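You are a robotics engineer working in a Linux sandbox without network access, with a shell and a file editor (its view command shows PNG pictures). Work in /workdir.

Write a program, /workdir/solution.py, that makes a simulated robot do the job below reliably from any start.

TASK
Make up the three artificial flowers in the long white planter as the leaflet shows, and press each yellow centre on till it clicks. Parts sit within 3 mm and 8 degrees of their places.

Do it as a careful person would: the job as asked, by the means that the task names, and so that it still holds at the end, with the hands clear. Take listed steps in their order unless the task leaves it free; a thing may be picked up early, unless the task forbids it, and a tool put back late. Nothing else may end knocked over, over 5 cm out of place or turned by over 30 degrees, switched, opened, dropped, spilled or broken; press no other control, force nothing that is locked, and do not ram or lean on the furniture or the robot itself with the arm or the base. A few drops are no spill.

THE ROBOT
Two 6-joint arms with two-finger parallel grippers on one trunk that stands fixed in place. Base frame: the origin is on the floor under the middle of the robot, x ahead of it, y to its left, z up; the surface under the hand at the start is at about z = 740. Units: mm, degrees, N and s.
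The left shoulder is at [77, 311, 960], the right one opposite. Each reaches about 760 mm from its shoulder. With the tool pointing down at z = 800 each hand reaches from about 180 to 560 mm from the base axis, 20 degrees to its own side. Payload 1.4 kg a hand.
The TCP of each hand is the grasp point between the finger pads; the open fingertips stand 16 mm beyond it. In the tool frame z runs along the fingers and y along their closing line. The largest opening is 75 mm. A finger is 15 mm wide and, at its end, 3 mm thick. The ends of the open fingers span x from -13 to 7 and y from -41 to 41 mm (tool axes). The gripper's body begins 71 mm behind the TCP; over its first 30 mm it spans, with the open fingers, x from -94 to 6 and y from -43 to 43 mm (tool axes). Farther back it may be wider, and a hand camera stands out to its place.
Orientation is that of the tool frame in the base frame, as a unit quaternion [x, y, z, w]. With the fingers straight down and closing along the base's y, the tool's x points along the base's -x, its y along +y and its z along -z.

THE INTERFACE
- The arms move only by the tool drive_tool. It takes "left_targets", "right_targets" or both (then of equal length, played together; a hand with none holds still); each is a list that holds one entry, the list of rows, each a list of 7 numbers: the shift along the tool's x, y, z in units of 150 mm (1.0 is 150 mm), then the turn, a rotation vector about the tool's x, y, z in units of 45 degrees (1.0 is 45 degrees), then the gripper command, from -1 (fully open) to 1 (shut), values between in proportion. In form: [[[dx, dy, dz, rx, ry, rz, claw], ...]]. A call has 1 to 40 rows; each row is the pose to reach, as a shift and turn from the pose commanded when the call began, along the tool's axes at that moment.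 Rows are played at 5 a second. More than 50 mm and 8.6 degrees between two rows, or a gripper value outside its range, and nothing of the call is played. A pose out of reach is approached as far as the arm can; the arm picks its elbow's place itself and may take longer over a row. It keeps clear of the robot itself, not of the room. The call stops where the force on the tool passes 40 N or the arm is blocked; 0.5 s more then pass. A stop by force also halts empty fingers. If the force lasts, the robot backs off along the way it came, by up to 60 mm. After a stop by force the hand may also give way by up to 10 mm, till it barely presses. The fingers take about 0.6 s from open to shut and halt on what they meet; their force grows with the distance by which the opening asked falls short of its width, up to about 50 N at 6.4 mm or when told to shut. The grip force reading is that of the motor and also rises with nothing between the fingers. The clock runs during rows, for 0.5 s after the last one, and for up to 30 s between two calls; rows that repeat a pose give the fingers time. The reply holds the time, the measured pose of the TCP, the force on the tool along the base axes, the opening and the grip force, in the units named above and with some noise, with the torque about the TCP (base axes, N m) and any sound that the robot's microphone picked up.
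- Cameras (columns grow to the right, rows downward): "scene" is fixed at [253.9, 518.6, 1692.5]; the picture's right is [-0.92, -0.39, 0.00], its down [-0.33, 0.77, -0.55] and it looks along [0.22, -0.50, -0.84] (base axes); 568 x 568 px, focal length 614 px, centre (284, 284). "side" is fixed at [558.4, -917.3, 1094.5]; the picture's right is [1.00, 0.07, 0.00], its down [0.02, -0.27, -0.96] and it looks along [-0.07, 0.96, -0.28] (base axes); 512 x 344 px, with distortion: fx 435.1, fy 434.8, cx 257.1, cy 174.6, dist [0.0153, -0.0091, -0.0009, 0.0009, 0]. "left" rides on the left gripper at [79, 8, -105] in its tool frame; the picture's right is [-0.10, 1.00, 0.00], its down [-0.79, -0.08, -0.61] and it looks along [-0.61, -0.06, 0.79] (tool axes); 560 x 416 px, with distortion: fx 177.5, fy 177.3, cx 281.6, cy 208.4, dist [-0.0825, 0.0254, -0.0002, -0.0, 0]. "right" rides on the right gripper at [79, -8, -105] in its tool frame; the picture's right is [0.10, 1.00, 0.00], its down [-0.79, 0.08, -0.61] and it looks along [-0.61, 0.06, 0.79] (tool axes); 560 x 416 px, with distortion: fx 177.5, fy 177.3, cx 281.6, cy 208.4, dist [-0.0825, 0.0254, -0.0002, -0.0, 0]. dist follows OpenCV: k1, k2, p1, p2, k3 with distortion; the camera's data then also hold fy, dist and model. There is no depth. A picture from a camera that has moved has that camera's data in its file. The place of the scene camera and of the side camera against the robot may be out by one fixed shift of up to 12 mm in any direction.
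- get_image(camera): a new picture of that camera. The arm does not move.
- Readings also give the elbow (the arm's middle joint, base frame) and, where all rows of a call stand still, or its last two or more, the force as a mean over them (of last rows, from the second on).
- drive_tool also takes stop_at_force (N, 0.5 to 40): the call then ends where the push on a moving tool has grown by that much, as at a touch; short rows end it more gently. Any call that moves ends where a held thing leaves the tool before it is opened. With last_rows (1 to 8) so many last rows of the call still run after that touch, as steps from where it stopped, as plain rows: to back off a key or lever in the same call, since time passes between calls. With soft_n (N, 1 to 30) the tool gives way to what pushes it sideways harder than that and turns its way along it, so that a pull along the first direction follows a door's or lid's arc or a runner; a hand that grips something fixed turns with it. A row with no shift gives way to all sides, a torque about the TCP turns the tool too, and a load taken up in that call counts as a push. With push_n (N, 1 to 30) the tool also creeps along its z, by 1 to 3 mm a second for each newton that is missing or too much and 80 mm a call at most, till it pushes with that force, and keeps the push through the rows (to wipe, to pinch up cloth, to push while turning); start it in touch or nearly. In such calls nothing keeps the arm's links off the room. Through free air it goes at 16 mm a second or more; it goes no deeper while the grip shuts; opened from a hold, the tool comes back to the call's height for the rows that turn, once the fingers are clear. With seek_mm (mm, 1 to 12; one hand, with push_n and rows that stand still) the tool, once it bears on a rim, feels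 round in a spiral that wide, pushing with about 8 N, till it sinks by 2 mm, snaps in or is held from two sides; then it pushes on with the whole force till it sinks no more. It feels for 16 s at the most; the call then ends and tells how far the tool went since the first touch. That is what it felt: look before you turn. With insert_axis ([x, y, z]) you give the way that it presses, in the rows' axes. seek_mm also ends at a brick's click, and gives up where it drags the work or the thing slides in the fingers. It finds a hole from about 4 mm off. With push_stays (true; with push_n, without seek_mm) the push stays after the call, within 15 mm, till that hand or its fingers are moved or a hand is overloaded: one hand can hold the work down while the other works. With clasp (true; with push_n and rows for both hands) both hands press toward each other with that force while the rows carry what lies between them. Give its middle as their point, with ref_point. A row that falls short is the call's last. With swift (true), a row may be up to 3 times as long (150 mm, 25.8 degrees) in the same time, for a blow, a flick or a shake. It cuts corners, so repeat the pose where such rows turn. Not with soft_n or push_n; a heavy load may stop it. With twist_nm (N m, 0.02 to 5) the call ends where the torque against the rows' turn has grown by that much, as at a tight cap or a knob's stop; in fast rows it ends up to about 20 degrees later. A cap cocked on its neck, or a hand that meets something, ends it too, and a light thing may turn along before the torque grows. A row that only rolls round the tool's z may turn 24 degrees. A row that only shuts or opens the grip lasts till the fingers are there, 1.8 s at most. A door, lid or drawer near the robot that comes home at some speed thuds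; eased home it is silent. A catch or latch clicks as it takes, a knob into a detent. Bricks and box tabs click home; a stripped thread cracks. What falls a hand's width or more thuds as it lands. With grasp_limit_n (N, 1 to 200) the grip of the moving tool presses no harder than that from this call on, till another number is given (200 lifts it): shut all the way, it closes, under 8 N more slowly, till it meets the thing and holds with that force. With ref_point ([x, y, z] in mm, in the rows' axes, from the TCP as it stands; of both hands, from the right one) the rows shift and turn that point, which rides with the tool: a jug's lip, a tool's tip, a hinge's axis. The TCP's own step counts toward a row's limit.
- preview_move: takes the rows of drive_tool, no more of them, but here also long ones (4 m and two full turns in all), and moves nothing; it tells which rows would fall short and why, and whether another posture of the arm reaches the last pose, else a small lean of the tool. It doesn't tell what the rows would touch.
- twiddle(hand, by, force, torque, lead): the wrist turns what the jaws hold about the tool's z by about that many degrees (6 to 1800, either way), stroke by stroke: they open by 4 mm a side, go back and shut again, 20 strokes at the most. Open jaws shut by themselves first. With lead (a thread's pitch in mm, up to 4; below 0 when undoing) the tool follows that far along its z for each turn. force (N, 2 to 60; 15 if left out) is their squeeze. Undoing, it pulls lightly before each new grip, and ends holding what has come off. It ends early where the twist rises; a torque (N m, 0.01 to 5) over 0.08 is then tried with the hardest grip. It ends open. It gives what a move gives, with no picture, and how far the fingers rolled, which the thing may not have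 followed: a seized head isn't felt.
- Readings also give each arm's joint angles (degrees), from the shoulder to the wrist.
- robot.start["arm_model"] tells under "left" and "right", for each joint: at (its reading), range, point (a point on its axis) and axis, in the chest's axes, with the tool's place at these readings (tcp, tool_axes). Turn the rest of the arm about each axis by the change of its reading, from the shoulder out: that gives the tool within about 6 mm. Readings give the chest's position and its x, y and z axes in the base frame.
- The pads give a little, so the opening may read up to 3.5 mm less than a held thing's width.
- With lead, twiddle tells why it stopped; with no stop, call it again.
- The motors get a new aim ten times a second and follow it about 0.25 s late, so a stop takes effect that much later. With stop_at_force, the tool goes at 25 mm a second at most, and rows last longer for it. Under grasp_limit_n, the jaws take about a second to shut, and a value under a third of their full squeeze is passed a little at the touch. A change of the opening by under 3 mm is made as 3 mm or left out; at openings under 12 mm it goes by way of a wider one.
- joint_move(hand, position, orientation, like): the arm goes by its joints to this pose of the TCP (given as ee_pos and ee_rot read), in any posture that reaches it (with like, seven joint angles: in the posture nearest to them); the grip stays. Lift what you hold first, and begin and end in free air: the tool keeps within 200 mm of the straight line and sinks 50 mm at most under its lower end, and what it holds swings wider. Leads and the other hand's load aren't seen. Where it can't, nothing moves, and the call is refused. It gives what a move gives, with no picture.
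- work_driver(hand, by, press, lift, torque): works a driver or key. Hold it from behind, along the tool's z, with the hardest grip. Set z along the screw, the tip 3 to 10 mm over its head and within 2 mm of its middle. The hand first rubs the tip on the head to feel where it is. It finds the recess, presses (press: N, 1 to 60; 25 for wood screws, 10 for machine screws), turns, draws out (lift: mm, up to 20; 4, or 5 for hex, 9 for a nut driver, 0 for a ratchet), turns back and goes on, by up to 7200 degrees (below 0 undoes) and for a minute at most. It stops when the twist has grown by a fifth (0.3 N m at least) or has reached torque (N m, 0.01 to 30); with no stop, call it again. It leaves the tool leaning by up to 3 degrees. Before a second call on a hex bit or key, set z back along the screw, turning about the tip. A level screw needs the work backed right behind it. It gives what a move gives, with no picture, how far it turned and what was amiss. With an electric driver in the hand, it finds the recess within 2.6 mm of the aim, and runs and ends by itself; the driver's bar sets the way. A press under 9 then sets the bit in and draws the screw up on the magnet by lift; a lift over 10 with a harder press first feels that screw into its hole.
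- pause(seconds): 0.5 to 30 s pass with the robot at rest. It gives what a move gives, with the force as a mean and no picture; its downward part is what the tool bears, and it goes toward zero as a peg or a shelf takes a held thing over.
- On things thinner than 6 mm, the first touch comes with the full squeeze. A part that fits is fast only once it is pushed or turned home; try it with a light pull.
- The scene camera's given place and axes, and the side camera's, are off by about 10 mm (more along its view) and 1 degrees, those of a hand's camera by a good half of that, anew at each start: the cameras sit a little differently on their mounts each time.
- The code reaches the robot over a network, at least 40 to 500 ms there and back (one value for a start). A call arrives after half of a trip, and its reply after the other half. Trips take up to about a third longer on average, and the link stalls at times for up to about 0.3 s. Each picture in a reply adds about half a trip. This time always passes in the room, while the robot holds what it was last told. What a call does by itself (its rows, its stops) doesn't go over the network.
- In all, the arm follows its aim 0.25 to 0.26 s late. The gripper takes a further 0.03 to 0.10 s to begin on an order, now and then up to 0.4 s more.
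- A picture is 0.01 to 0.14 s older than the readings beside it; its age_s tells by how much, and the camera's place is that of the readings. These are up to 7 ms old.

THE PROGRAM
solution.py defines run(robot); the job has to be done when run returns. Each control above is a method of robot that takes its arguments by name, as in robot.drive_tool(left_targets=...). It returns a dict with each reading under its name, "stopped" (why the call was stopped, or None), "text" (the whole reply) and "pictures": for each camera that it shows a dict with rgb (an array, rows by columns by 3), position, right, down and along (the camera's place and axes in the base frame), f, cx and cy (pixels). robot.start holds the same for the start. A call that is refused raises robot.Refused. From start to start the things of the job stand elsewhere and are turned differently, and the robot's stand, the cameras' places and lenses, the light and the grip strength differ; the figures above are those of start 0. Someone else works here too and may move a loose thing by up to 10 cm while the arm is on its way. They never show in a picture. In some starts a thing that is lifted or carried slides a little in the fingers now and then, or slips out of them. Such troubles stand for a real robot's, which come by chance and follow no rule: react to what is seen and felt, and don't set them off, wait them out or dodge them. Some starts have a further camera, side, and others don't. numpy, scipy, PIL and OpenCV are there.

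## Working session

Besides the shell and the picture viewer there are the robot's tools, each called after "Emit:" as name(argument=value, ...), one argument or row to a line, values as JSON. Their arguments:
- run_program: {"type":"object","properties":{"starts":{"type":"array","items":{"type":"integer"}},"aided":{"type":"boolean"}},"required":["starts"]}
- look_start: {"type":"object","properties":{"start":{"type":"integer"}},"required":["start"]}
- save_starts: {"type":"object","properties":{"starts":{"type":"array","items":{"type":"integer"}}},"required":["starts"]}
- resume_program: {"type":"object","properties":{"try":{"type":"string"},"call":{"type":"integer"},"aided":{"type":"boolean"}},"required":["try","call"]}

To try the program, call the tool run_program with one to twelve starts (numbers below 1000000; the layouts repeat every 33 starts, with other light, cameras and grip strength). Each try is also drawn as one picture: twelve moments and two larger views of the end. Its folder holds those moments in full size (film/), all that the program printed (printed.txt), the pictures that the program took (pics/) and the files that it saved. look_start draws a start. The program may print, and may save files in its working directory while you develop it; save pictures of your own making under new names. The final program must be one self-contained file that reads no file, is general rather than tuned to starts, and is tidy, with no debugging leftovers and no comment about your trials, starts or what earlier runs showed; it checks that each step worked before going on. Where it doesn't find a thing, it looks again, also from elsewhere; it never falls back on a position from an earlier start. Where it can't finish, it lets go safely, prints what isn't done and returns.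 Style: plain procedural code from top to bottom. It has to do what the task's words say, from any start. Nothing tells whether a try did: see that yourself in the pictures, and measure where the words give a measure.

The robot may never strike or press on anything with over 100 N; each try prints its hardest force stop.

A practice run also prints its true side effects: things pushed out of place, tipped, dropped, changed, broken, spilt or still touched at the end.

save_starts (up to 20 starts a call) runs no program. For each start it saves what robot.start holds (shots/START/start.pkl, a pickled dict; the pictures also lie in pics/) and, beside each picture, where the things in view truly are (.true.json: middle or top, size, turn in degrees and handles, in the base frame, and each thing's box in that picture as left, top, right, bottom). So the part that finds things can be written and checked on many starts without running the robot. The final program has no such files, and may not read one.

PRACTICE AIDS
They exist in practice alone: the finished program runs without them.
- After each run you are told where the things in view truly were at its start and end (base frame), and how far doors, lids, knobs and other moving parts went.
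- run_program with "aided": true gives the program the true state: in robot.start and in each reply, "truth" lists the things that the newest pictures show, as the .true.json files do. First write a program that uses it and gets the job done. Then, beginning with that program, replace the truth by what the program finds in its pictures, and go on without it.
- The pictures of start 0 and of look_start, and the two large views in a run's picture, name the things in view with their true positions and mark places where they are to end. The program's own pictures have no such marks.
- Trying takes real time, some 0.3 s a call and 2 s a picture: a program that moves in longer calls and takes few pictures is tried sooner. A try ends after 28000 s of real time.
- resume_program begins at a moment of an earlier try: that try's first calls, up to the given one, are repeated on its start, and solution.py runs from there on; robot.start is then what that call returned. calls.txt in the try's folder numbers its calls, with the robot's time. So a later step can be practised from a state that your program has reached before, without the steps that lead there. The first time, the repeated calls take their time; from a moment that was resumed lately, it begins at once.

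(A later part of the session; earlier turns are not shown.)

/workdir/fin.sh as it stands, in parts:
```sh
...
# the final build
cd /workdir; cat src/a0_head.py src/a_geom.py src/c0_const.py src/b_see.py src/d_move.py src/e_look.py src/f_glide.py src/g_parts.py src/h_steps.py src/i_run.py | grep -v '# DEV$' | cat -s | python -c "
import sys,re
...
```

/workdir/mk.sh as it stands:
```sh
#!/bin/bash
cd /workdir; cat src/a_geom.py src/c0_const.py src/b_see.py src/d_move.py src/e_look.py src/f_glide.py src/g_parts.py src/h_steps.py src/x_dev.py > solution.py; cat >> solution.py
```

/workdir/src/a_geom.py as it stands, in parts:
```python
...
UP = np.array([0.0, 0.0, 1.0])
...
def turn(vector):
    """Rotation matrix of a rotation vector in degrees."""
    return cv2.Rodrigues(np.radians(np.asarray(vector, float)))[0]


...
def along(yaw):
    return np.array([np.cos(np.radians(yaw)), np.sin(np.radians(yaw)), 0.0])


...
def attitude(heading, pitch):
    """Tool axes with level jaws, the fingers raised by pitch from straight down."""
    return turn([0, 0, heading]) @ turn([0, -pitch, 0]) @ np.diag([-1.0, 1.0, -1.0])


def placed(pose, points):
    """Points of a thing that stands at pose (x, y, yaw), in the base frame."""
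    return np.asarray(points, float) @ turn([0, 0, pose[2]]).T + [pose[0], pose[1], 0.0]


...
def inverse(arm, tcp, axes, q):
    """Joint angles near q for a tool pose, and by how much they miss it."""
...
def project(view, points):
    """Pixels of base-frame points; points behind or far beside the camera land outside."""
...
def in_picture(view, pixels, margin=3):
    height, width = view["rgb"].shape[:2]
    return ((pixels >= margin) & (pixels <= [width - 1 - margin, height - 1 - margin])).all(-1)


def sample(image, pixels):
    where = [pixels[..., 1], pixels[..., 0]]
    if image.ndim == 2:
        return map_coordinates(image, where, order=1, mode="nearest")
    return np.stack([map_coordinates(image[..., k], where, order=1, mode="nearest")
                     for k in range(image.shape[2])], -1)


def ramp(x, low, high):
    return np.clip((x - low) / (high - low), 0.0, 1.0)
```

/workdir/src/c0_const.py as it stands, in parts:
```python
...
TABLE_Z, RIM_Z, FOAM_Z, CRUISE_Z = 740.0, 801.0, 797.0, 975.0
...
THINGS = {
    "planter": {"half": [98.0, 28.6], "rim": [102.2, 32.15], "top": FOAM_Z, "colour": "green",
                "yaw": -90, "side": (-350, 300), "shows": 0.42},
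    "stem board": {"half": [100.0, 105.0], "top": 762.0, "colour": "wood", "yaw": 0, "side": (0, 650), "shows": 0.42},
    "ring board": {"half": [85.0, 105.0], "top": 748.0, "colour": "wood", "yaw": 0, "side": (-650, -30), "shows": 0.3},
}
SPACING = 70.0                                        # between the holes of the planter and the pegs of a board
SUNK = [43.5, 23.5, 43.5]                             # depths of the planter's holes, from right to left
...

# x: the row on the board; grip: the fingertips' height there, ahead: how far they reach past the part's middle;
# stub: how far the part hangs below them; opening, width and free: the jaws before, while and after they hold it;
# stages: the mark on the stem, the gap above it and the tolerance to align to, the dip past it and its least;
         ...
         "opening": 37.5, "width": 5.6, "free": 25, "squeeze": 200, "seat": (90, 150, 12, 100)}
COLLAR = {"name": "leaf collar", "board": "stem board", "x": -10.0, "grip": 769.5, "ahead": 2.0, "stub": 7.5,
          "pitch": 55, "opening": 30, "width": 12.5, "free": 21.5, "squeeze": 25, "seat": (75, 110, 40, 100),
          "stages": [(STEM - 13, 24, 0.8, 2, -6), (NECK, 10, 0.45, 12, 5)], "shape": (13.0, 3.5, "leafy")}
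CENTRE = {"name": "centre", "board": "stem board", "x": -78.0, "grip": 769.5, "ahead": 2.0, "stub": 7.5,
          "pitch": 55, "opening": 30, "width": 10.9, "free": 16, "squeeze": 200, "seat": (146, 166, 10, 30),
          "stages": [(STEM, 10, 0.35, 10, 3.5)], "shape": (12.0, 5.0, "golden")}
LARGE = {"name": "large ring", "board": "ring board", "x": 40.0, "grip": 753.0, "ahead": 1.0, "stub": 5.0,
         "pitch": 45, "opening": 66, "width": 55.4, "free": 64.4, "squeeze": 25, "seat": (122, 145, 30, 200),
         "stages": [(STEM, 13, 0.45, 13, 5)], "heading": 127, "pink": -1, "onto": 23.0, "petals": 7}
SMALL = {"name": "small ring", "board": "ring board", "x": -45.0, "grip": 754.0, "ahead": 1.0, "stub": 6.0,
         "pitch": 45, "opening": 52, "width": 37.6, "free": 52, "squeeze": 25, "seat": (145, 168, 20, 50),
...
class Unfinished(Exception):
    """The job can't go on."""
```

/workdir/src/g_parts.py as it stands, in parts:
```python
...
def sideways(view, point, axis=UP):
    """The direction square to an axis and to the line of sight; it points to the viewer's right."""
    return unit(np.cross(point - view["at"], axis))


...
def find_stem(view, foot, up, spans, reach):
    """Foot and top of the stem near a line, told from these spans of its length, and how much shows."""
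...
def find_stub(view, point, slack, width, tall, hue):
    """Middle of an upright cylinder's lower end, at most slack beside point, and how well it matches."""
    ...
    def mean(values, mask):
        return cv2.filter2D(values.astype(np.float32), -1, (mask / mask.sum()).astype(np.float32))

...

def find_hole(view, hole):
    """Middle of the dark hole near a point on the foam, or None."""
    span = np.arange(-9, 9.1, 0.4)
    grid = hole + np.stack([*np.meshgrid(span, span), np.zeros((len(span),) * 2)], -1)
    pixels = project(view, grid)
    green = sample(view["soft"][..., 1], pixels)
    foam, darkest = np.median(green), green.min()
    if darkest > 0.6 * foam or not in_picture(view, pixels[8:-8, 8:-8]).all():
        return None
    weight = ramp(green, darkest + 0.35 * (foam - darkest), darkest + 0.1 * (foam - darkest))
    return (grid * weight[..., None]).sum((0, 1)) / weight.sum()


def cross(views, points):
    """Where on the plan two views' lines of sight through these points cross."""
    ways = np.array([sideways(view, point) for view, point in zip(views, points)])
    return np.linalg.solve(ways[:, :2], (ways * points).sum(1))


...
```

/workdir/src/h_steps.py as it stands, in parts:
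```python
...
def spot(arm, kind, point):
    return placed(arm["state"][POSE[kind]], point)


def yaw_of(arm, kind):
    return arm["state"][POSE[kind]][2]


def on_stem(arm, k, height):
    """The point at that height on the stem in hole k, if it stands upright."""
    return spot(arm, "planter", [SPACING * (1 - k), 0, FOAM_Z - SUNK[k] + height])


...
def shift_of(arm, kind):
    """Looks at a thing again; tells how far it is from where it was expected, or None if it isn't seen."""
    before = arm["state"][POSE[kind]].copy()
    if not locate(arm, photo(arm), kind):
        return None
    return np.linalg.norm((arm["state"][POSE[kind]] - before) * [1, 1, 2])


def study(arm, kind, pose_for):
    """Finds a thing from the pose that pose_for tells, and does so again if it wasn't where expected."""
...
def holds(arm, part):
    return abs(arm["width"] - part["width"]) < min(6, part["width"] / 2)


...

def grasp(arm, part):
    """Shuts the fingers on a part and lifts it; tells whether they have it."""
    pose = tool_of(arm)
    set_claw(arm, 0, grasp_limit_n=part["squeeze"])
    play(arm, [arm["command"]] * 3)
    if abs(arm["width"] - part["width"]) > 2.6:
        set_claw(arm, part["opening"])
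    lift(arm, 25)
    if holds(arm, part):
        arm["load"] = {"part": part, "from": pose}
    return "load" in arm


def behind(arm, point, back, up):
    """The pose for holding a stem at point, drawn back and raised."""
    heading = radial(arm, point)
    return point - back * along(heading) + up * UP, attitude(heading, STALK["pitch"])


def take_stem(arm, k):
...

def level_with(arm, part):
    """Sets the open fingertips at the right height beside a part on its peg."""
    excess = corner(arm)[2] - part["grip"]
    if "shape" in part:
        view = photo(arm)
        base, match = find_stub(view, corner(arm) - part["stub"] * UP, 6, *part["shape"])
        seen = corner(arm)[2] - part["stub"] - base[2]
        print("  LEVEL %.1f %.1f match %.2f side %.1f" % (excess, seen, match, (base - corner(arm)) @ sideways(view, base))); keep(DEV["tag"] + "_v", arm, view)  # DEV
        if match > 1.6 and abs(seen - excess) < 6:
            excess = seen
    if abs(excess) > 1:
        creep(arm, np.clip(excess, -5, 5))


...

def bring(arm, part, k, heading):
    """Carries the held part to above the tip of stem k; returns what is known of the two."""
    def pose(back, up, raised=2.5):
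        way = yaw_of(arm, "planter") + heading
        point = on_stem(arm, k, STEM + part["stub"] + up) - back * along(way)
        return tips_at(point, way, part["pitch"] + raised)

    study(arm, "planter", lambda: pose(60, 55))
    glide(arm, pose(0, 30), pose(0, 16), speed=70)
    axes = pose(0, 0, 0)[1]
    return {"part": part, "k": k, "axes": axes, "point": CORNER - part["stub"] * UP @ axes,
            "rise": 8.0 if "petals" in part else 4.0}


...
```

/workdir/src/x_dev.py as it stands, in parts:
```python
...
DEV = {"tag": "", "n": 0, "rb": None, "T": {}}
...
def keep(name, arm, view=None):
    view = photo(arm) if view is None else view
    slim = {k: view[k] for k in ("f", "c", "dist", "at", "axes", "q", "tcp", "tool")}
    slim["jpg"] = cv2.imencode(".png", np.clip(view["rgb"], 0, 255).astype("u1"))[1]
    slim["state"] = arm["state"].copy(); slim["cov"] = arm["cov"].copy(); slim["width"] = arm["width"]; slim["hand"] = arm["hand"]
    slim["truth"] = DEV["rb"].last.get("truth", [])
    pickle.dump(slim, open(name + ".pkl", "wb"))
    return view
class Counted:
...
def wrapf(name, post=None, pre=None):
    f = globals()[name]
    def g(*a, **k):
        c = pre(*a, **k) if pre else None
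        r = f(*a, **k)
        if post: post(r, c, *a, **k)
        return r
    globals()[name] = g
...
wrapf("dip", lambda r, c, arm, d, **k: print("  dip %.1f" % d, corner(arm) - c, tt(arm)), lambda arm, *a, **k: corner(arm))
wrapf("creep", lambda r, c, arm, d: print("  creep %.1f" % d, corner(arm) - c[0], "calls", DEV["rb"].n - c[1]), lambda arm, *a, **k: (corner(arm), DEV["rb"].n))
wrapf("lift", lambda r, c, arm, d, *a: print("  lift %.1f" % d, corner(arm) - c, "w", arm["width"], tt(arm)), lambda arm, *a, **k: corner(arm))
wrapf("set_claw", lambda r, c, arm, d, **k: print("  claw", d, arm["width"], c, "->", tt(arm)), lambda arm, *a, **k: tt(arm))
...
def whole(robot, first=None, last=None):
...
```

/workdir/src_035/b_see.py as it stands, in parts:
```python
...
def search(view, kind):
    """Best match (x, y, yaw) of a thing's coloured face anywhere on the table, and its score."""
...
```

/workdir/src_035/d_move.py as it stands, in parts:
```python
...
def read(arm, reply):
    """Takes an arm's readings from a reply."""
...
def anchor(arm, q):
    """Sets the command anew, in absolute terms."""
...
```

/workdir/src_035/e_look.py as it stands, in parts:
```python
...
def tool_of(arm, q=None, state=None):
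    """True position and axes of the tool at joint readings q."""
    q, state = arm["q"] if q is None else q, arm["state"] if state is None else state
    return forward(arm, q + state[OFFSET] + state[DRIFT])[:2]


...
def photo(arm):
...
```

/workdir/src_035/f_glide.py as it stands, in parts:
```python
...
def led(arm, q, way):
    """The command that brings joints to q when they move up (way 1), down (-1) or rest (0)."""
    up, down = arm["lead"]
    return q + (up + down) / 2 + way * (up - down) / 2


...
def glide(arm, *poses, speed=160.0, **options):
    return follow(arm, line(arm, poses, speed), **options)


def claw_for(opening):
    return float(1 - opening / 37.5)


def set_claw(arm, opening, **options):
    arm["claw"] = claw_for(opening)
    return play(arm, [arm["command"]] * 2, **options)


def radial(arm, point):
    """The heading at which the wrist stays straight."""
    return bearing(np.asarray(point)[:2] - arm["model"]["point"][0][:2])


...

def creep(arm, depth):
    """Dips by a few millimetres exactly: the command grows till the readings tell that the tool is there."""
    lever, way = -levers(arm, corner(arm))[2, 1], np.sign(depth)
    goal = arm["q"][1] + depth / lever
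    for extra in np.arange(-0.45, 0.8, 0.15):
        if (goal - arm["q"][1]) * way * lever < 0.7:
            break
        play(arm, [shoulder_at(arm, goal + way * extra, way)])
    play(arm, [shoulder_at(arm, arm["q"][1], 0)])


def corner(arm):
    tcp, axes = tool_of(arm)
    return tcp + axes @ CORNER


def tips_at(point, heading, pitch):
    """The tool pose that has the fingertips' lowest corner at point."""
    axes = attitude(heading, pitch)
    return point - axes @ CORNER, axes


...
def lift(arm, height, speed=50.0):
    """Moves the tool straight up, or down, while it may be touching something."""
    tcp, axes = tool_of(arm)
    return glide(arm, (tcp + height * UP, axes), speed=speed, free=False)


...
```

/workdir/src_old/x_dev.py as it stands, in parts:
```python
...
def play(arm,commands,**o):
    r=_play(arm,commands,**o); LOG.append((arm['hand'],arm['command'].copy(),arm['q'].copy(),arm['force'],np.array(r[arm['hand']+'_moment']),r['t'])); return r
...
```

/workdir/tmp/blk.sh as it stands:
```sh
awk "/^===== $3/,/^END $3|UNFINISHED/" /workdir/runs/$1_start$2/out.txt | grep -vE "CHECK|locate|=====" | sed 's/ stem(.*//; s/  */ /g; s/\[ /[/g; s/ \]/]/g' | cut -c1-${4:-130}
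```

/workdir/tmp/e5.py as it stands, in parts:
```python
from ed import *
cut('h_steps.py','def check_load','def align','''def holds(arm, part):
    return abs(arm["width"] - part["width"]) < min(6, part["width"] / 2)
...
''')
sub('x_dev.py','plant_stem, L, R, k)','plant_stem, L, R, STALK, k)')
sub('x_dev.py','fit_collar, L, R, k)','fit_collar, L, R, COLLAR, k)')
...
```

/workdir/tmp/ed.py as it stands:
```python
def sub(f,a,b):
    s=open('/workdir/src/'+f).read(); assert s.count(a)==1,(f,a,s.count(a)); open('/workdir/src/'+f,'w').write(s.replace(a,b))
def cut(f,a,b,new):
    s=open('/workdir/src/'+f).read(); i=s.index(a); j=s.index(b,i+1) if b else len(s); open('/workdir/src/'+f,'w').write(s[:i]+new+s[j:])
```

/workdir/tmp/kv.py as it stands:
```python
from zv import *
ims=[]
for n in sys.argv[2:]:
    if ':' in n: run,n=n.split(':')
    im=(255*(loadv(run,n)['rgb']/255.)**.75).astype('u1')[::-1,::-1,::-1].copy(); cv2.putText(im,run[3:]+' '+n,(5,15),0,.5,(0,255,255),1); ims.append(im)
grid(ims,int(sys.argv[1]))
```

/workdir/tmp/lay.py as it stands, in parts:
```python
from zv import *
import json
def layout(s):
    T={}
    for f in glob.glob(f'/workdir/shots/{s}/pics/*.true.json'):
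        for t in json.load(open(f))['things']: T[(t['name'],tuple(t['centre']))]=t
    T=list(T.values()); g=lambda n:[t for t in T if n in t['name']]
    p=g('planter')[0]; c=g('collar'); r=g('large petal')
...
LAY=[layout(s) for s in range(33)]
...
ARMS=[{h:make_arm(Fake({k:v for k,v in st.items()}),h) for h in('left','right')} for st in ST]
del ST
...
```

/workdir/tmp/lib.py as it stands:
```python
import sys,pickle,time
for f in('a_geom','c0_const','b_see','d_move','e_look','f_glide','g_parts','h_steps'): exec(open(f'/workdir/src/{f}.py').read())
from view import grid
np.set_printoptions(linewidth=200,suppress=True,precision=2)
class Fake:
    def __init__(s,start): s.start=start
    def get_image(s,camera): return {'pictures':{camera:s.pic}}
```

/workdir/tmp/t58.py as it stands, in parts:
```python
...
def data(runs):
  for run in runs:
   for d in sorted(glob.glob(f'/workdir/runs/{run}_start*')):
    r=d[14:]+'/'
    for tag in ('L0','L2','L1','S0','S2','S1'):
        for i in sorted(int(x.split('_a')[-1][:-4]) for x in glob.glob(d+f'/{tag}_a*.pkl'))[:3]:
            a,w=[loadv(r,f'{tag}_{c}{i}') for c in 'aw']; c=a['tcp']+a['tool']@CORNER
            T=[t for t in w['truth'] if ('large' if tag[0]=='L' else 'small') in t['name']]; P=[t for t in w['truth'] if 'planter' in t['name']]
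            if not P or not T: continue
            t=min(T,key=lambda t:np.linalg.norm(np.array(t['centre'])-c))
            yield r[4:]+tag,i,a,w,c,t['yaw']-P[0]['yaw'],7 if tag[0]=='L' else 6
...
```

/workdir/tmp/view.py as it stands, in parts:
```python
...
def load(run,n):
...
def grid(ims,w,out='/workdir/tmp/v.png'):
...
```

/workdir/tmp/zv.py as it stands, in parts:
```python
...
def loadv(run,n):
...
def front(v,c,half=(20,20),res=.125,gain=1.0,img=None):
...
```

View /workdir/tmp/v.png

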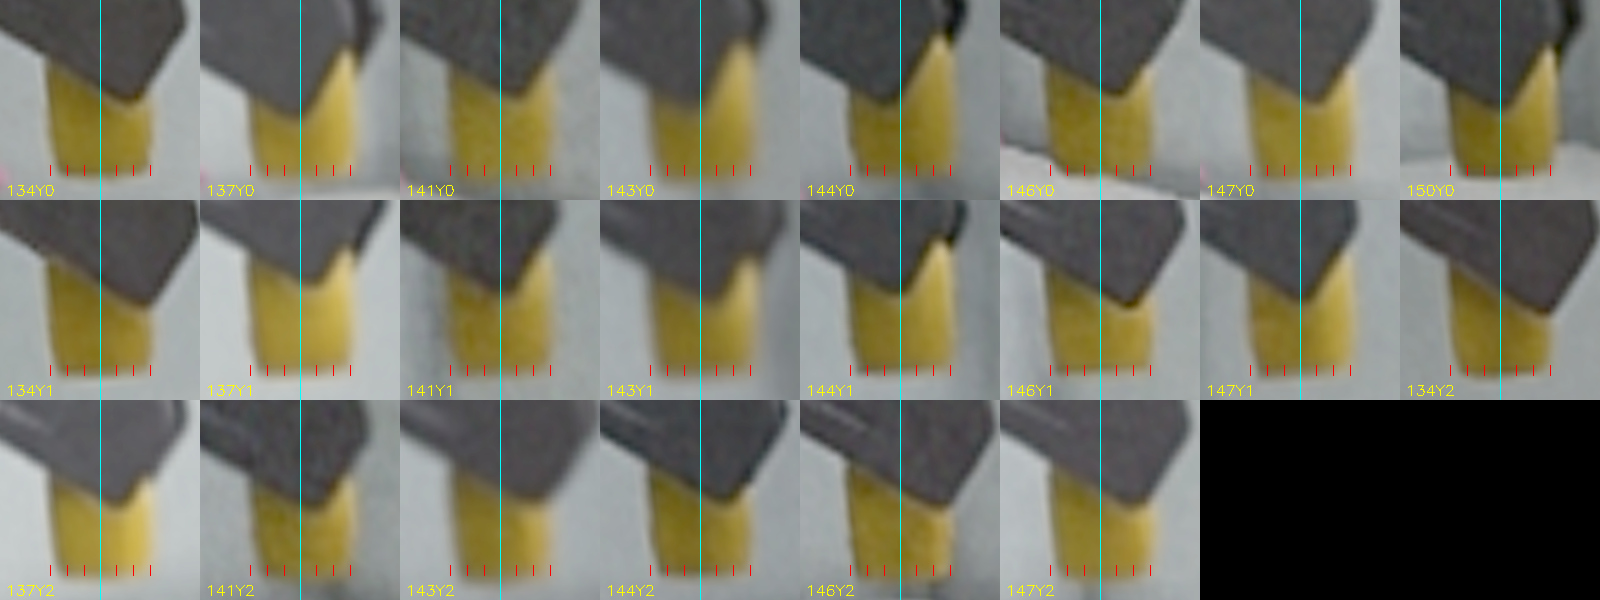

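```bash
cd /workdir/tmp; cat > t78.py <<'E'
from zv import *
ims=[]
for n in sys.argv[1:]:
    r,tag,i=n.split(':'); r+='/'; k=int(tag[1])
    V=[loadv(r,f'{tag}_{c}{i}') for c in 'aw']; hole=on_stem(V[0],k,SUNK[k]); v=V[0]
    foot=np.r_[v['tcp'][:2],v['tcp'][2]-104]
    for v in V:
        st,sc=find_stem(v,foot,UP,[(6,69)],14); h=find_hole(v,hole)
        span = np.arange(-9, 9.1, 0.4); grid_ = hole + np.stack([*np.meshgrid(span, span), np.zeros((len(span),) * 2)], -1); px=project(v,grid_); g=sample(v['soft'][...,1],px)
        print(n,sc,h,np.median(g),g.min(),px[8:-8,8:-8].reshape(-1,2).min(0),px[8:-8,8:-8].reshape(-1,2).max(0))
        im=front(v,hole+25*UP,(35,50),.25,1.0); im=(255*(im/255.)**.6).astype('u1'); cv2.putText(im,r[-4:]+tag+i,(5,15),0,.5,(0,255,255),1); ims.append(im)
grid(ims,6)
E
python t78.py 036_start153:s2:1 036_start153:s2:2 036_start153:s2:4
```

```text
036_start153:s2:1 0.9672942388625372 [532.9    2.77 797.  ] 95.95466 5.974942 [255.53  16.44] [280.63  41.17]
036_start153:s2:1 0.975011734735398 [533.46   2.16 797.  ] 116.090225 17.45511 [391.99 101.25] [406.85 109.24]
036_start153:s2:2 0.968851301405165 None 100.910736 2.3380072 [252.92  -1.48] [279.46  27.29]
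036_start153:s2:2 0.9662706284295945 [533.25   2.13 797.  ] 105.57033 16.047482 [392.02 101.15] [406.87 109.15]
036_start153:s2:4 0.9644901336185516 None 125.16402 123.223785 [248.79 -44.18] [277.07  -4.54]
036_start153:s2:4 0.9751548161582341 [533.24   2.13 797.  ] 102.72794 14.353392 [392.24 100.72] [407.14 108.74]
```

View /workdir/tmp/v.png

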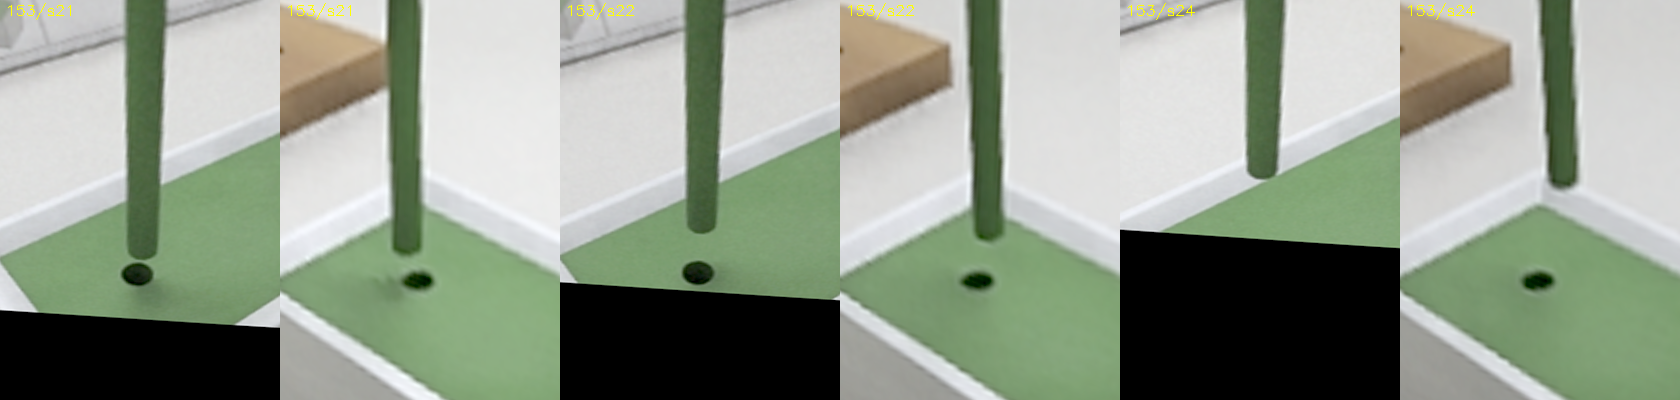

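```bash
cd /workdir/tmp; cat > t79.py <<'E'
from zv import *
for run in ('032','034','036'):
  out=[]
  for d in sorted(glob.glob(f'/workdir/runs/{run}_start*')):
    rows=[];alt=[]
    for f in glob.glob(d+'/s?_a*.pkl'):
        v=pickle.load(open(f,'rb')); k=int(f.split('/')[-1][1]); hole=on_stem(v,k,SUNK[k]); rows.append(project(v,hole)[1])
        x=[]
        for dp,dz in ((5,0),(10,0),(10,3),(15,0)):
            R=turn(-dp*v['tool'][:,1]*-1); 
            w=dict(v,at=v['tcp']+R@(v['at']-v['tcp'])-dz*UP,axes=R@v['axes']); x.append(project(w,hole)[1])
        alt.append(x)
    out.append('%s f%.0f %.0f>%s'%(d[-3:],v['f'][1],np.median(rows),'/'.join('%.0f'%x for x in np.median(alt,0))))
  print(*out,sep='  ')
E
python t79.py; cat > t80.py <<'E'
from lay import *
for pitch in (55,45,40):
  for k in range(3):
    out=[]
    for s in range(33):
        arm=ARMS[s]['left']; L=LAY[s]; m=[]
        p=placed(L['stem board'],[60,70*(k-1),848]); h=radial(arm,p)
        for back,up in ((150,30),(0,0),(0,127)):
            q,e=inverse(arm,p-back*along(h)+up*UP,attitude(h,pitch),[h,40,90,10,90,0.]); m.append((e,q[2],q[3]))
        p=placed(L['planter'],[70*(1-k),0,FOAM_Z]); h=radial(arm,p)
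        for back,up in ((50,135),(0,178),(0,60)):
            q,e=inverse(arm,p-back*along(h)+up*UP,attitude(h,pitch),[h,40,90,10,90,0.]); m.append((e,q[2],q[3]))
        out.append(m)
    out=np.array(out); print(pitch,k,'miss',out[...,0].max(0).round(1),'elbow',out[...,1].min(0).round(0),'q4',out[...,2].max(0).round(0))
E
python t80.py
```

```text
100 f177 33>46/58/61/69  102 f177 51>62/72/75/82  105 f177 42>54/65/68/76  109 f177 46>57/68/71/79  112 f177 28>42/55/58/67  116 f177 54>65/75/78/85  119 f177 45>56/67/70/77  124 f177 57>67/77/80/86
132 f177 33>46/59/62/71  134 f177 31>44/56/59/68  136 f177 36>49/61/64/73  137 f177 46>58/69/72/79  139 f177 42>54/65/68/76  140 f177 52>62/73/76/83  141 f177 45>56/68/70/78  142 f177 40>53/64/67/75
134 f177 34>47/59/62/70  136 f177 40>53/64/67/75  137 f177 49>60/71/74/81  141 f177 47>59/70/73/80  143 f177 58>68/78/81/88  144 f177 48>59/69/72/79  146 f177 41>53/64/67/75  147 f177 41>53/64/67/75  150 f177 46>58/69/72/79  153 f177 4>22/38/42/53
55 0 miss [0. 0. 0. 0. 0. 0.] elbow [128.  85.  69.  74.  33.  58.] q4 [-19.  -7.  17.  10.  33.   7.]
55 1 miss [0. 0. 0. 0. 0. 0.] elbow [132.  91.  77.  92.  66.  81.] q4 [-20. -10.  14.   3.  19.  -4.]
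55 2 miss [0. 0. 0. 0. 0. 0.] elbow [128.  85.  69. 101.  78.  92.] q4 [-19.  -7.  17.  -1.  14.  -9.]
45 0 miss [ 0.   0.   0.   0.  25.7  0. ] elbow [117.  69.  44.  52.   5.  22.] q4 [-0. 14. 41. 32. 59. 38.]
45 1 miss [0. 0. 0. 0. 0. 0.] elbow [121.  77.  56.  76.  38.  64.] q4 [-1. 11. 36. 22. 44. 18.]
45 2 miss [0. 0. 0. 0. 0. 0.] elbow [117.  69.  44.  86.  57.  77.] q4 [-0. 14. 41. 19. 36. 12.]
40 0 miss [ 0.   0.   2.8  0.  45.5 16.2] elbow [111.  58.  18.  34.   3.  10.] q4 [ 9. 25. 60. 47. 66. 49.]
40 1 miss [0.  0.  0.  0.  8.8 0. ] elbow [115.  68.  40.  66.  14.  52.] q4 [ 7. 21. 50. 33. 62. 29.]
40 2 miss [0.  0.  2.7 0.  0.  0. ] elbow [111.  58.  14.  78.  42.  68.] q4 [ 9. 25. 62. 28. 49. 22.]
```

```bash
cd /workdir/tmp; cat > t81.py <<'E'
from zv import *
import re
D={}
for f in glob.glob('/workdir/runs/03[246]_start*/out.txt'):
    L=open(f).read().split('\n'); tag=''
    for i,l in enumerate(L):
        if l.startswith('====='): tag=l.split()[1]
        if l.startswith('  claw 0 ') and i+1<len(L) and L[i+1].startswith('  lift 25'):
            x=np.array(re.search(r'\[(.*?)\]',L[i+1])[1].split(),float); D.setdefault(tag[0],[]).append((round(float(np.linalg.norm(x-25*UP)),1),f[14:26],tag))
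for t in D: print(t,len(D[t]),sorted(D[t])[-3:])
for d in sorted(glob.glob(f'/workdir/runs/03[56]_start*')):
    r=d[14:]+'/'; out=[]
    for tag in ('C0','C1','C2','Y0','Y2','Y1'):
        try: v=loadv(r,tag+'_v')
        except Exception: continue
        part=COLLAR if tag[0]=='C' else CENTRE; k=int(tag[1])
        goal=spot(v,'stem board',[part['x'],70*(k-1),762]); base,match=find_stub(v,goal,6,*part['shape'])
        out.append('%s %.1f %.1f m%.1f'%(tag,(base-goal)@sideways(v,goal),(base-goal)[2],match))
    print(r,*out,sep=' | ')
E
python t81.py; python kv.py 2 036_start150/:Y2_v 036_start150/:Y0_v
```

```text
s 78 [(4.5, '034_start132', 's2'), (4.8, '036_start146', 's2'), (4.9, '036_start134', 's0')]
C 75 [(5.9, '032_start109', 'C0'), (6.2, '032_start112', 'C1'), (6.3, '034_start134', 'C2')]
L 72 [(4.2, '036_start146', 'L1'), (4.4, '036_start144', 'L1'), (4.7, '034_start134', 'L0')]
S 70 [(5.5, '034_start134', 'S1'), (6.1, '034_start139', 'S1'), (7.6, '036_start146', 'S1')]
Y 65 [(7.2, '034_start142', 'Y1'), (7.8, '032_start102', 'Y0'), (18.0, '036_start150', 'Y2')]
035_start132/ | C0 1.5 0.2 m3.1 | C1 -5.6 8.8 m1.3 | C2 -0.5 1.0 m3.1 | Y0 0.8 -0.2 m2.2 | Y2 -0.2 0.8 m2.2 | Y1 -0.0 0.2 m2.1
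035_start136/ | C0 2.4 0.0 m3.8 | C1 -5.9 10.2 m1.3 | C2 2.5 0.8 m3.7 | Y0 1.1 1.8 m2.8 | Y2 1.0 3.2 m2.8 | Y1 0.9 2.0 m2.9
035_start141/ | C0 0.2 0.0 m4.8 | C1 -6.0 11.8 m0.5 | C2 -1.1 0.8 m4.6 | Y0 -0.0 -0.5 m3.2 | Y2 -0.4 0.0 m3.1 | Y1 0.0 -0.2 m3.0
035_start142/ | C0 0.6 0.8 m3.6 | C1 -5.1 10.5 m0.7 | C2 -0.3 1.0 m3.5 | Y0 0.4 0.5 m3.1 | Y2 -0.2 0.8 m2.9 | Y1 0.7 0.8 m2.7
036_start134/ | C0 2.0 -0.5 m3.5 | C1 -0.3 0.0 m3.0 | C2 2.9 0.5 m3.6 | Y0 0.7 0.8 m3.1 | Y2 0.7 1.8 m3.1 | Y1 0.9 1.2 m3.1
036_start136/ | C0 1.5 0.2 m4.0 | C1 -0.2 0.2 m3.3 | C2 1.8 0.8 m3.8
036_start137/ | C0 0.6 -0.2 m5.1 | C1 1.0 0.0 m4.5 | C2 -0.3 0.2 m5.1 | Y0 1.5 -0.8 m4.7 | Y2 0.3 -0.5 m4.5 | Y1 1.3 -0.5 m5.2
036_start141/ | C0 0.6 -0.5 m4.8 | C1 0.8 0.0 m4.0 | C2 -0.3 0.5 m4.7 | Y0 1.5 -1.0 m4.1 | Y2 -1.2 -0.5 m4.0 | Y1 -0.4 -0.5 m3.5
036_start143/ | C0 1.7 0.2 m4.5 | C1 1.8 0.2 m3.6 | C2 1.2 1.2 m4.3 | Y0 0.6 0.2 m3.4 | Y2 -0.8 0.5 m3.0 | Y1 0.6 0.2 m3.2
036_start144/ | C0 0.1 0.0 m4.5 | C1 -0.5 0.5 m4.4 | C2 0.3 1.2 m4.5 | Y0 0.6 -0.2 m4.3 | Y2 -1.6 0.8 m3.9 | Y1 -0.1 0.2 m4.1
036_start146/ | C0 0.8 1.0 m3.9 | C1 2.7 1.2 m3.4 | C2 0.6 1.2 m3.5 | Y0 -0.3 1.2 m3.1 | Y2 -0.0 1.5 m3.0 | Y1 0.6 2.0 m3.1
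036_start147/ | C0 -0.0 -0.8 m4.3 | C1 -0.1 -0.2 m4.2 | C2 0.5 -0.2 m4.5 | Y0 0.6 -0.2 m4.7 | Y2 -0.0 -0.5 m4.2 | Y1 1.4 0.0 m3.9
036_start150/ | C0 -0.1 0.8 m3.1 | C1 0.0 1.2 m2.5 | C2 2.1 1.0 m2.9 | Y0 0.3 1.0 m1.9 | Y2 4.4 2.2 m1.6
036_start153/
```

View /workdir/tmp/v.png

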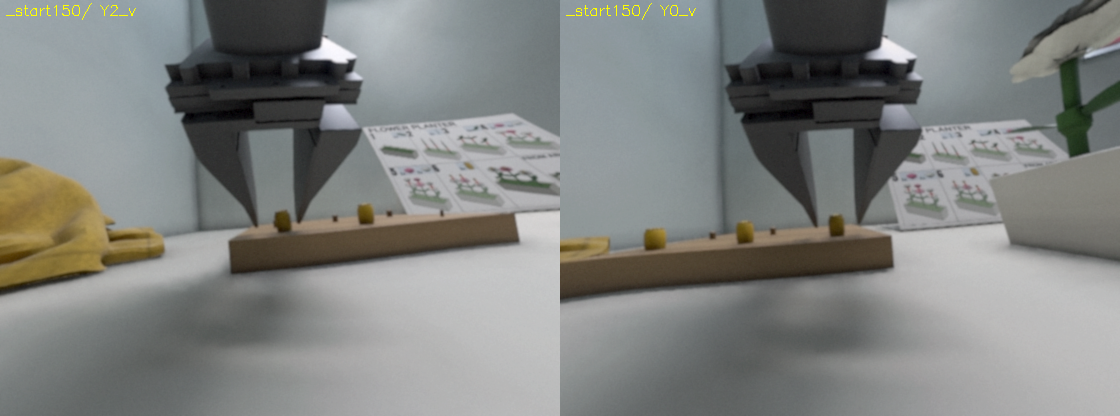

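```bash
cd /workdir/tmp; cat > e6.py <<'E'
from ed import *
cut('f_glide.py','def creep','def corner','')
cut('h_steps.py','def level_with','def bring','''def straddle(arm, part, base, heading, ahead):
    """Lowers the open fingers round the part that stands at base; if they land off their place, again with a new aim."""
    goal, aim = base + part["stub"] * UP + ahead * along(heading), np.zeros(3)
    for _ in range(4):
        glide(arm, *[tips_at(goal + aim + up * UP, heading, part["pitch"]) for up in (45, 22)], speed=60)
        glide(arm, tips_at(goal + aim, heading, part["pitch"]), speed=40)
        miss = corner(arm) - goal
        seen, match = base, 0  # DEV
        if "shape" in part:
            seen, match = find_stub(photo(arm), base, 6, *part["shape"])
            if match > 1 and np.linalg.norm(seen - base) < 6:
                miss -= seen - base
        print("  LEVEL", miss @ turn(heading * UP), (seen - base) @ turn(heading * UP), "match %.1f" % match)  # DEV
        if abs(miss[2]) < 1.2 and np.linalg.norm(miss[:2]) < 2.6:
            return
        aim -= 0.65 * miss


def fetch(arm, part, peg, turned):
    """Takes a part from its peg, the hand's heading being the board's plus turned."""
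    def place():
        board = part["board"]
        return spot(arm, board, [part["x"], SPACING * peg, THINGS[board]["top"]]), yaw_of(arm, board) + turned

    def pose(back, up):
        base, heading = place()
        return tips_at(base + (part["stub"] + up) * UP + (part["ahead"] - back) * along(heading), heading, part["pitch"])

    anchor(arm, led(arm, arm["q"], 0))
    for further in (0, -3, 3, 0):
        arm["claw"] = claw_for(part["opening"])
        study(arm, part["board"], lambda: pose(70, 70))
        glide(arm, pose(0, 95), pose(0, 72), speed=90)
        shift = shift_of(arm, part["board"])
        if shift is not None and shift < 20:
            straddle(arm, part, *place(), part["ahead"] + further)
            keep(DEV["tag"] + "_v", arm)  # DEV
            if grasp(arm, part):
                return
    raise Unfinished(f"a {part['name']} can't be taken from its peg")


''')
cut('h_steps.py','def grasp','def behind','''def grasp(arm, part):
    """Shuts the fingers on a part and lifts it; tells whether they have it, free of its board."""
    tcp, axes = tool_of(arm)
    set_claw(arm, 0, grasp_limit_n=part["squeeze"])
    play(arm, [arm["command"]] * 3)
    if abs(arm["width"] - part["width"]) < 2.6:
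        lift(arm, 25)
        if not holds(arm, part):
            return False
        if np.linalg.norm(tool_of(arm)[0] - tcp - 25 * UP) < 11:
            arm["load"] = {"part": part, "from": (tcp, axes)}
            return True
        glide(arm, (tcp, axes), speed=25, free=False)
    set_claw(arm, part["opening"])
    lift(arm, 30)
    return False


''')
sub('c0_const.py','"x": -10.0, "grip": 769.5, "ahead"','"x": -10.0, "ahead"')
sub('c0_const.py','"x": -78.0, "grip": 769.5, "ahead": 2.0, "stub": 7.5','"x": -78.0, "ahead": 1.5, "stub": 9.5')
sub('c0_const.py','"x": 40.0, "grip": 753.0, ','"x": 40.0, ')
sub('c0_const.py','"x": -45.0, "grip": 754.0, ','"x": -45.0, ')
sub('c0_const.py','''# x: the row on the board; grip: the fingertips' height there, ahead: how far they reach past the part's middle;
# stub: how far the part hangs below them; opening''','''# x: the row on the board; ahead: how far the fingertips reach past the part's middle;
# stub: how far the part hangs below them; opening''')
cut('g_parts.py','    green = sample(view["soft"][..., 1], pixels)\n    foam','def cross','''    green, seen = sample(view["soft"][..., 1], pixels), in_picture(view, pixels, 0)
    foam, darkest = np.percentile(green, 65), green.min()
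    weight = ramp(green, darkest + 0.35 * (foam - darkest) + 0.01, darkest + 0.1 * (foam - darkest)) * seen
    if darkest > 0.6 * foam or weight.sum() < 25:
        return None
    return (grid * weight[..., None]).sum((0, 1)) / weight.sum()


''')
sub('x_dev.py','''wrapf("creep", lambda r, c, arm, d: print("  creep %.1f" % d, corner(arm) - c[0], "calls", DEV["rb"].n - c[1]), lambda arm, *a, **k: (corner(arm), DEV["rb"].n))
''','')
E
cp ../src/g_parts.py /tmp/g_old.py; python e6.py; cat > t82.py <<'E'
from zv import *
s=open('/tmp/g_old.py').read(); exec(s[s.index('def find_hole'):s.index('def cross')].replace('find_hole','old_hole'))
R=[]
for f in sorted(glob.glob('/workdir/runs/03[246]_start*/s?_[aw]*.pkl')):
    r,n=f.split('/')[-2:]; n=n[:-4]; v=loadv(r+'/',n); k=int(n[1]); hole=on_stem(v,k,SUNK[k])
    a,b=old_hole(v,hole),find_hole(v,hole)
    if a is None or b is None: print(r,n,a,None if b is None else (b-hole)@sideways(v,hole),project(v,hole))
    else: R.append((b-a)@sideways(v,hole))
print(len(R),np.abs(R).max())
E
python t82.py
```

```text
036_start153 s2_a10 None None [260.84 -42.96]
036_start153 s2_a12 None -0.8054716765529427 [265.11  10.85]
036_start153 s2_a13 None -0.30414595738279726 [265.08   1.44]
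036_start153 s2_a14 None None [262.86 -11.44]
036_start153 s2_a15 None None [262.04 -24.25]
036_start153 s2_a2 None -0.7230259723002372 [266.35  14.22]
036_start153 s2_a3 None None [264.49  -4.76]
036_start153 s2_a4 None None [263.13 -21.95]
036_start153 s2_a5 None None [260.   -43.83]
036_start153 s2_a7 None 0.03581661492861145 [266.76   5.78]
036_start153 s2_a8 None None [265.58  -9.16]
036_start153 s2_a9 None None [263.93 -22.64]
330 0.07884279281650945
```

```bash
cd /workdir; sed -n 524,541p runs/036_start136/calls.txt | cut -c1-200; grep -h -B3 -A1 "claw 0 3[5-9]" runs/03[246]_start*/out.txt | grep "claw 0 3" | awk '{print $3}' | sort | uniq -c | tr '\n' ' '
cat > solution.py <<'E'
import numpy as np
def run(robot):
    def show(r):
        print(r.get("t"), r.get("right_ee_pos"), r.get("right_width"), r.get("right_grip_force"), r.get("stopped"), [(t["centre"], t["yaw"], t["tilt"]) for t in r.get("truth", []) if "small" in t["name"] and t["centre"][2] < 830])
    show(robot.start)
    show(robot.get_image(camera="right"))
    show(robot.pause(seconds=3))
    s = 0.7071
    for k in range(10):
        show(robot.drive_tool(right_targets=[[[-4 * s / 150, 0, -4 * s / 150, 0, 0, 0, 1.0]]]))
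    show(robot.get_image(camera="right"))
    show(robot.pause(seconds=10))
E
```

```text
524 718.5 s drive_tool
525 718.7 s get_image
526 721.3 s drive_tool
527 723.2 s drive_tool
528 724.1 s drive_tool
529 725.0 s drive_tool
530 725.9 s drive_tool
531 726.7 s drive_tool
532 727.6 s drive_tool
533 728.5 s drive_tool
534 729.5 s drive_tool
535 730.3 s drive_tool
536 732.2 s drive_tool
537 733.5 s drive_tool
538 735.3 s drive_tool
539 736.1 s joint_move
540 740.7 s drive_tool
541 740.9 s get_image
      2 36.7       1 36.9       2 37.0       6 37.1       8 37.2       6 37.3      35 37.4       6 37.5       3 37.6       2 37.7 
```

Emit:
resume_program(
  try="036_start136",
  call=537,
  aided=true,
)

```text
start 136: the program ran to its end; ended at 757 s after 14 calls; force stops 0; side effects: none; picture: runs/037_start136/film.png
truly, at the start (base frame, mm): flower planter middle [531.0, -31.0, 770.0], turned -93.0 degrees; flower stem middle [611.0, 378.0, 819.0], turned 94.0 degrees; leaf collar middle [541.0, 373.0, 772.0], turned 4.0 degrees; large petal ring middle [585.0, -309.0, 756.0], turned 90.0 degrees; small petal ring middle [500.0, -380.0, 757.0], turned 90.0 degrees; flower stem middle [616.0, 308.0, 819.0], turned 94.0 degrees; leaf collar middle [546.0, 303.0, 772.0], turned 4.0 degrees; large petal ring middle [585.0, -379.0, 756.0], turned 90.0 degrees; small petal ring middle [500.0, -240.0, 757.0], turned 90.0 degrees; flower stem middle [621.0, 238.0, 819.0], turned 94.0 degrees; leaf collar middle [551.0, 233.0, 772.0], turned 4.0 degrees; large petal ring middle [585.0, -239.0, 756.0], turned 90.0 degrees; small petal ring middle [500.0, -310.0, 757.0], turned 90.0 degrees; flower centre middle [473.0, 368.0, 770.0], turned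 94.0 degrees; flower centre middle [478.0, 299.0, 770.0], turned 94.0 degrees; flower centre middle [483.0, 229.0, 770.0], turned 94.0 degrees
truly, at the end (base frame, mm): flower planter middle [531.0, -32.0, 770.0], turned -93.0 degrees; flower stem middle [535.0, 39.0, 829.0], turned 54.0 degrees; leaf collar middle [536.0, 39.0, 839.0], turned -2.0 degrees; large petal ring middle [536.0, 40.0, 887.0], turned 108.0 degrees; small petal ring middle [528.0, -102.0, 897.0], turned 146.0 degrees; flower stem middle [531.0, -31.0, 849.0], turned 57.0 degrees; leaf collar middle [531.0, -31.0, 859.0], turned -60.0 degrees; large petal ring middle [531.0, -31.0, 907.0], turned 112.0 degrees; small petal ring middle [491.0, -247.0, 760.0], turned 100.0 degrees; flower stem middle [528.0, -102.0, 829.0], turned 58.0 degrees; leaf collar middle [528.0, -102.0, 839.0], turned -1.0 degrees; large petal ring middle [527.0, -101.0, 887.0], turned 113.0 degrees; small petal ring middle [535.0, 38.0, 897.0], turned 146.0 degrees; flower centre middle [473.0, 368.0, 770.0], turned 94.0 degrees; flower centre middle [478.0, 299.0, 770.0], turned 94.0 degrees; flower centre middle [483.0, 229.0, 770.0], turned 94.0 degrees
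733.5 [496.4, -243.0, 760.9] 37.0 22.2 None [([498.0, -241.0, 757.0], 90.0, 1)]
None None None None None [([498.0, -241.0, 757.0], 90.0, 1)]
737.4 [496.5, -243.0, 760.9] 37.0 22.0 None [([498.0, -240.0, 758.0], 90.0, 1)]
738.3 [496.3, -243.1, 760.9] 37.0 21.7 None [([498.0, -240.0, 757.0], 90.0, 1)]
739.3 [496.1, -242.7, 761.1] 37.0 21.8 None [([497.0, -240.0, 757.0], 90.0, 1)]
740.2 [495.0, -242.6, 763.5] 37.0 21.9 None [([496.0, -240.0, 759.0], 90.0, 1)]
741.0 [494.0, -242.4, 766.3] 37.0 21.8 None [([496.0, -241.0, 762.0], 90.0, 1)]
741.9 [493.1, -242.6, 768.4] 37.0 21.4 None [([494.0, -241.0, 764.0], 90.0, 1)]
742.8 [492.9, -242.7, 772.9] 37.0 21.8 None [([494.0, -241.0, 769.0], 90.0, 1)]
743.6 [491.1, -242.7, 775.3] 37.0 21.9 None [([492.0, -241.0, 771.0], 90.0, 2)]
744.5 [492.5, -242.3, 779.5] 37.0 21.3 None [([494.0, -240.0, 775.0], 90.0, 2)]
745.4 [493.1, -242.3, 782.8] 37.0 21.8 None [([494.0, -240.0, 779.0], 90.0, 2)]
746.2 [493.1, -242.3, 786.1] 37.0 21.7 None [([494.0, -240.0, 782.0], 90.0, 2)]
None None None None None [([494.0, -240.0, 782.0], 90.0, 2)]
757.1 [494.5, -242.4, 788.3] 0.0 30.1 None [([491.0, -247.0, 760.0], 100.0, 49)]
```

```bash
cd /workdir/tmp; cat > t83.py <<'E'
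import glob,re,numpy as np
D={}
for f in sorted(glob.glob('/workdir/runs/03[0-6]_start*/out.txt')):
    L=open(f).read().split('\n'); tag=''
    for i,l in enumerate(L):
        if l.startswith('====='): tag=l.split()[1]
        m=re.match(r'\s+1 miss \[(.*?)\] h (\S+) twist \[(.*?)\].*\((\S+) (\S+) (\S+) y(\S+) t(\S+)\)',l)
        if m: D.setdefault(tag[0],[]).append((float(m[2]),int(m[8]),f[14:26],tag))
        if 'left the tool' in l or 'thud' in l: print(f[14:26],tag,l[:120])
for t in D:
    h=sorted(D[t]); print(t,len(h),'%.1f %.1f'%(np.mean([x[0] for x in h]),np.std([x[0] for x in h])),h[:3],'tilt',sorted(h,key=lambda x:x[1])[-2:])
E
python t83.py
```

```text
032_start109 L0   !! 236 drive_tool stopped in row 2 (right hand): the held thing left the tool; the commanded pose is now the measured 
034_start136 Y1   !! 637 drive_tool None thud, thud
036_start136 S1   !! 538 drive_tool stopped in row 6 (right hand): the held thing left the tool; the commanded pose is now the measured 
036_start150 Y2   !! 671 drive_tool stopped in row 8 (left hand): the held thing left the tool; the commanded pose is now the measured o
s 100 9.2 2.7 [(2.2, 1, '036_start136', 's0'), (4.4, 1, '034_start134', 's0'), (5.1, 1, '030_start2/o', 's2')] tilt [(14.1, 1, '036_start143', 's0'), (26.4, 1, '034_start140', 's0')]
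C 95 28.5 3.4 [(22.8, 2, '034_start132', 'C2'), (23.6, 2, '034_start142', 'C0'), (23.6, 3, '030_start27/', 'C0')] tilt [(41.5, 4, '036_start144', 'C0'), (41.6, 4, '034_start140', 'C0')]
L 90 12.7 2.0 [(9.0, 2, '030_start9/o', 'L0'), (9.3, 2, '036_start141', 'L0'), (9.5, 2, '032_start112', 'L0')] tilt [(13.9, 7, '034_start134', 'L0'), (13.4, 11, '036_start136', 'L2')]
S 80 15.3 2.6 [(9.0, 2, '032_start105', 'S2'), (11.3, 2, '034_start139', 'S2'), (12.0, 4, '032_start124', 'S2')] tilt [(17.4, 5, '036_start134', 'S2'), (12.4, 7, '030_start2/o', 'S0')]
Y 67 15.1 2.8 [(9.4, 3, '034_start140', 'Y0'), (9.8, 3, '034_start132', 'Y0'), (9.8, 3, '034_start132', 'Y2')] tilt [(14.5, 5, '036_start141', 'Y0'), (14.0, 7, '034_start134', 'Y0')]
```

```bash
cd /workdir; bash tmp/blk.sh 032 109 L0 | head -8; bash tmp/blk.sh 036 136 L2 150| head -14;  bash tmp/blk.sh 036 136 s0 | head -6; grep -c "^END" runs/03[0-6]*/out.txt | awk -F: '{s+=$2} END {print s}'
```

```text
 !! 236 drive_tool stopped in row 2 (right hand): the held thing left the tool; the commanded pose is now the measured one None
 claw 0 15.3 (568 -251 757 y92 t11)
 claw 66 65.9 (573 -230 756 y103 t0)
 lift 30.0 [2.4 -0.3 33.7] w 65.9 (573 -230 756 y103 t0)
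 claw 0 12.8 (577 -229 756 y107 t1)
 claw 66 65.9 (582 -235 757 y131 t18)
 lift 30.0 [4.2 -0.9 34.6] w 65.9 (583 -238 756 y131 t0)
 claw 0 19.3 (581 -237 757 y130 t19)
 claw 0 54.2 (584 -309 756 y90 t0)
 lift 25.0 [-0.3 0.1 23.5] w 54.2 (585 -308 780 y80 t13)
 1 miss [-6.8 -6.2] h 13.4 twist [-1.5 2.1 18.2] stems 0.78 0.92 match 0.64 neck 11.3 0.72 side 1.9 2.6 roll -19.6 -19.6 spin 18.3 (542 47 922 y96 t11
 2 miss [-1.9 4.3] h 9.2 twist [-0.7 0.6 1.1] stems 0.79 0.88 match 0.7 neck 11.3 1.00 roll -20.4 -20.0 spin 18.7 (537 37 919 y113 t13)
 3 miss [0.7 0.] h 10.2 twist [-1.6 0.1 -0.3] stems 0.82 0.89 match 0.77 neck 11.3 1.00 roll -18.5 -19.5 spin 18.2 (535 41 920 y114 t13)
 4 miss [0.6 0.] h 10.2 twist [-1.6 0.1 -0.6] stems 0.84 0.88 match 0.76 neck 11.3 1.00 roll -18.4 -19.2 spin 17.9 (535 41 920 y114 t13)
 5 miss [0.5 0.] h 10.4 twist [-1.6 0.2 -0.8] stems 0.83 0.89 match 0.75 neck 11.3 1.00 roll -18.3 -19.1 spin 17.7 (535 41 920 y114 t13)
 6 miss [0.3 0.] h 10.7 twist [-1.6 0.2 -0.8] stems 0.79 0.87 match 0.77 neck 11.3 1.00 roll -18.7 -19.0 spin 17.7 (535 41 921 y114 t13)
 aligned 10.669366387924924
 dip 23.7 [2.6 1. -15.9] (538 43 905 y114 t13)
 THREAD L2 5.238492121673403 sights 6
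 dip 17.8 [1.5 0.7 -1.5] (539 43 904 y114 t13)
 claw 64.4 64.2 (539 43 904 y114 t13)
 lift 25.0 [1.1 0.9 22.4] w 64.2 (536 40 887 y108 t0)
 claw 0 5.5 (621 238 819 y94 t0) -> (620 237 820 y94 t1)
 lift 25.0 [0.3 -0.2 21.6] w 5.5 (620 237 840 y94 t0)
 1 miss [-1.6 -0.7] h 2.2 twist [-0.2 0.4 0.] (531 -102 877 y59 t1)
 dip -7.3 [0.5 -1. 9.4] (532 -103 886 y59 t1)
 2 miss [-0.6 -0.7] h 11.0 twist [0.4 0.8 -0.] (531 -103 886 y59 t1)
 3 miss [0.3 0.3] h 11.0 twist [0.3 0.5 -0.] (530 -104 886 y59 t1)
426
```

```bash
cd /workdir; ./mk.sh <<'E'
def run(robot): whole(robot)
E
python -m py_compile solution.py
```

```text
(no output)
```

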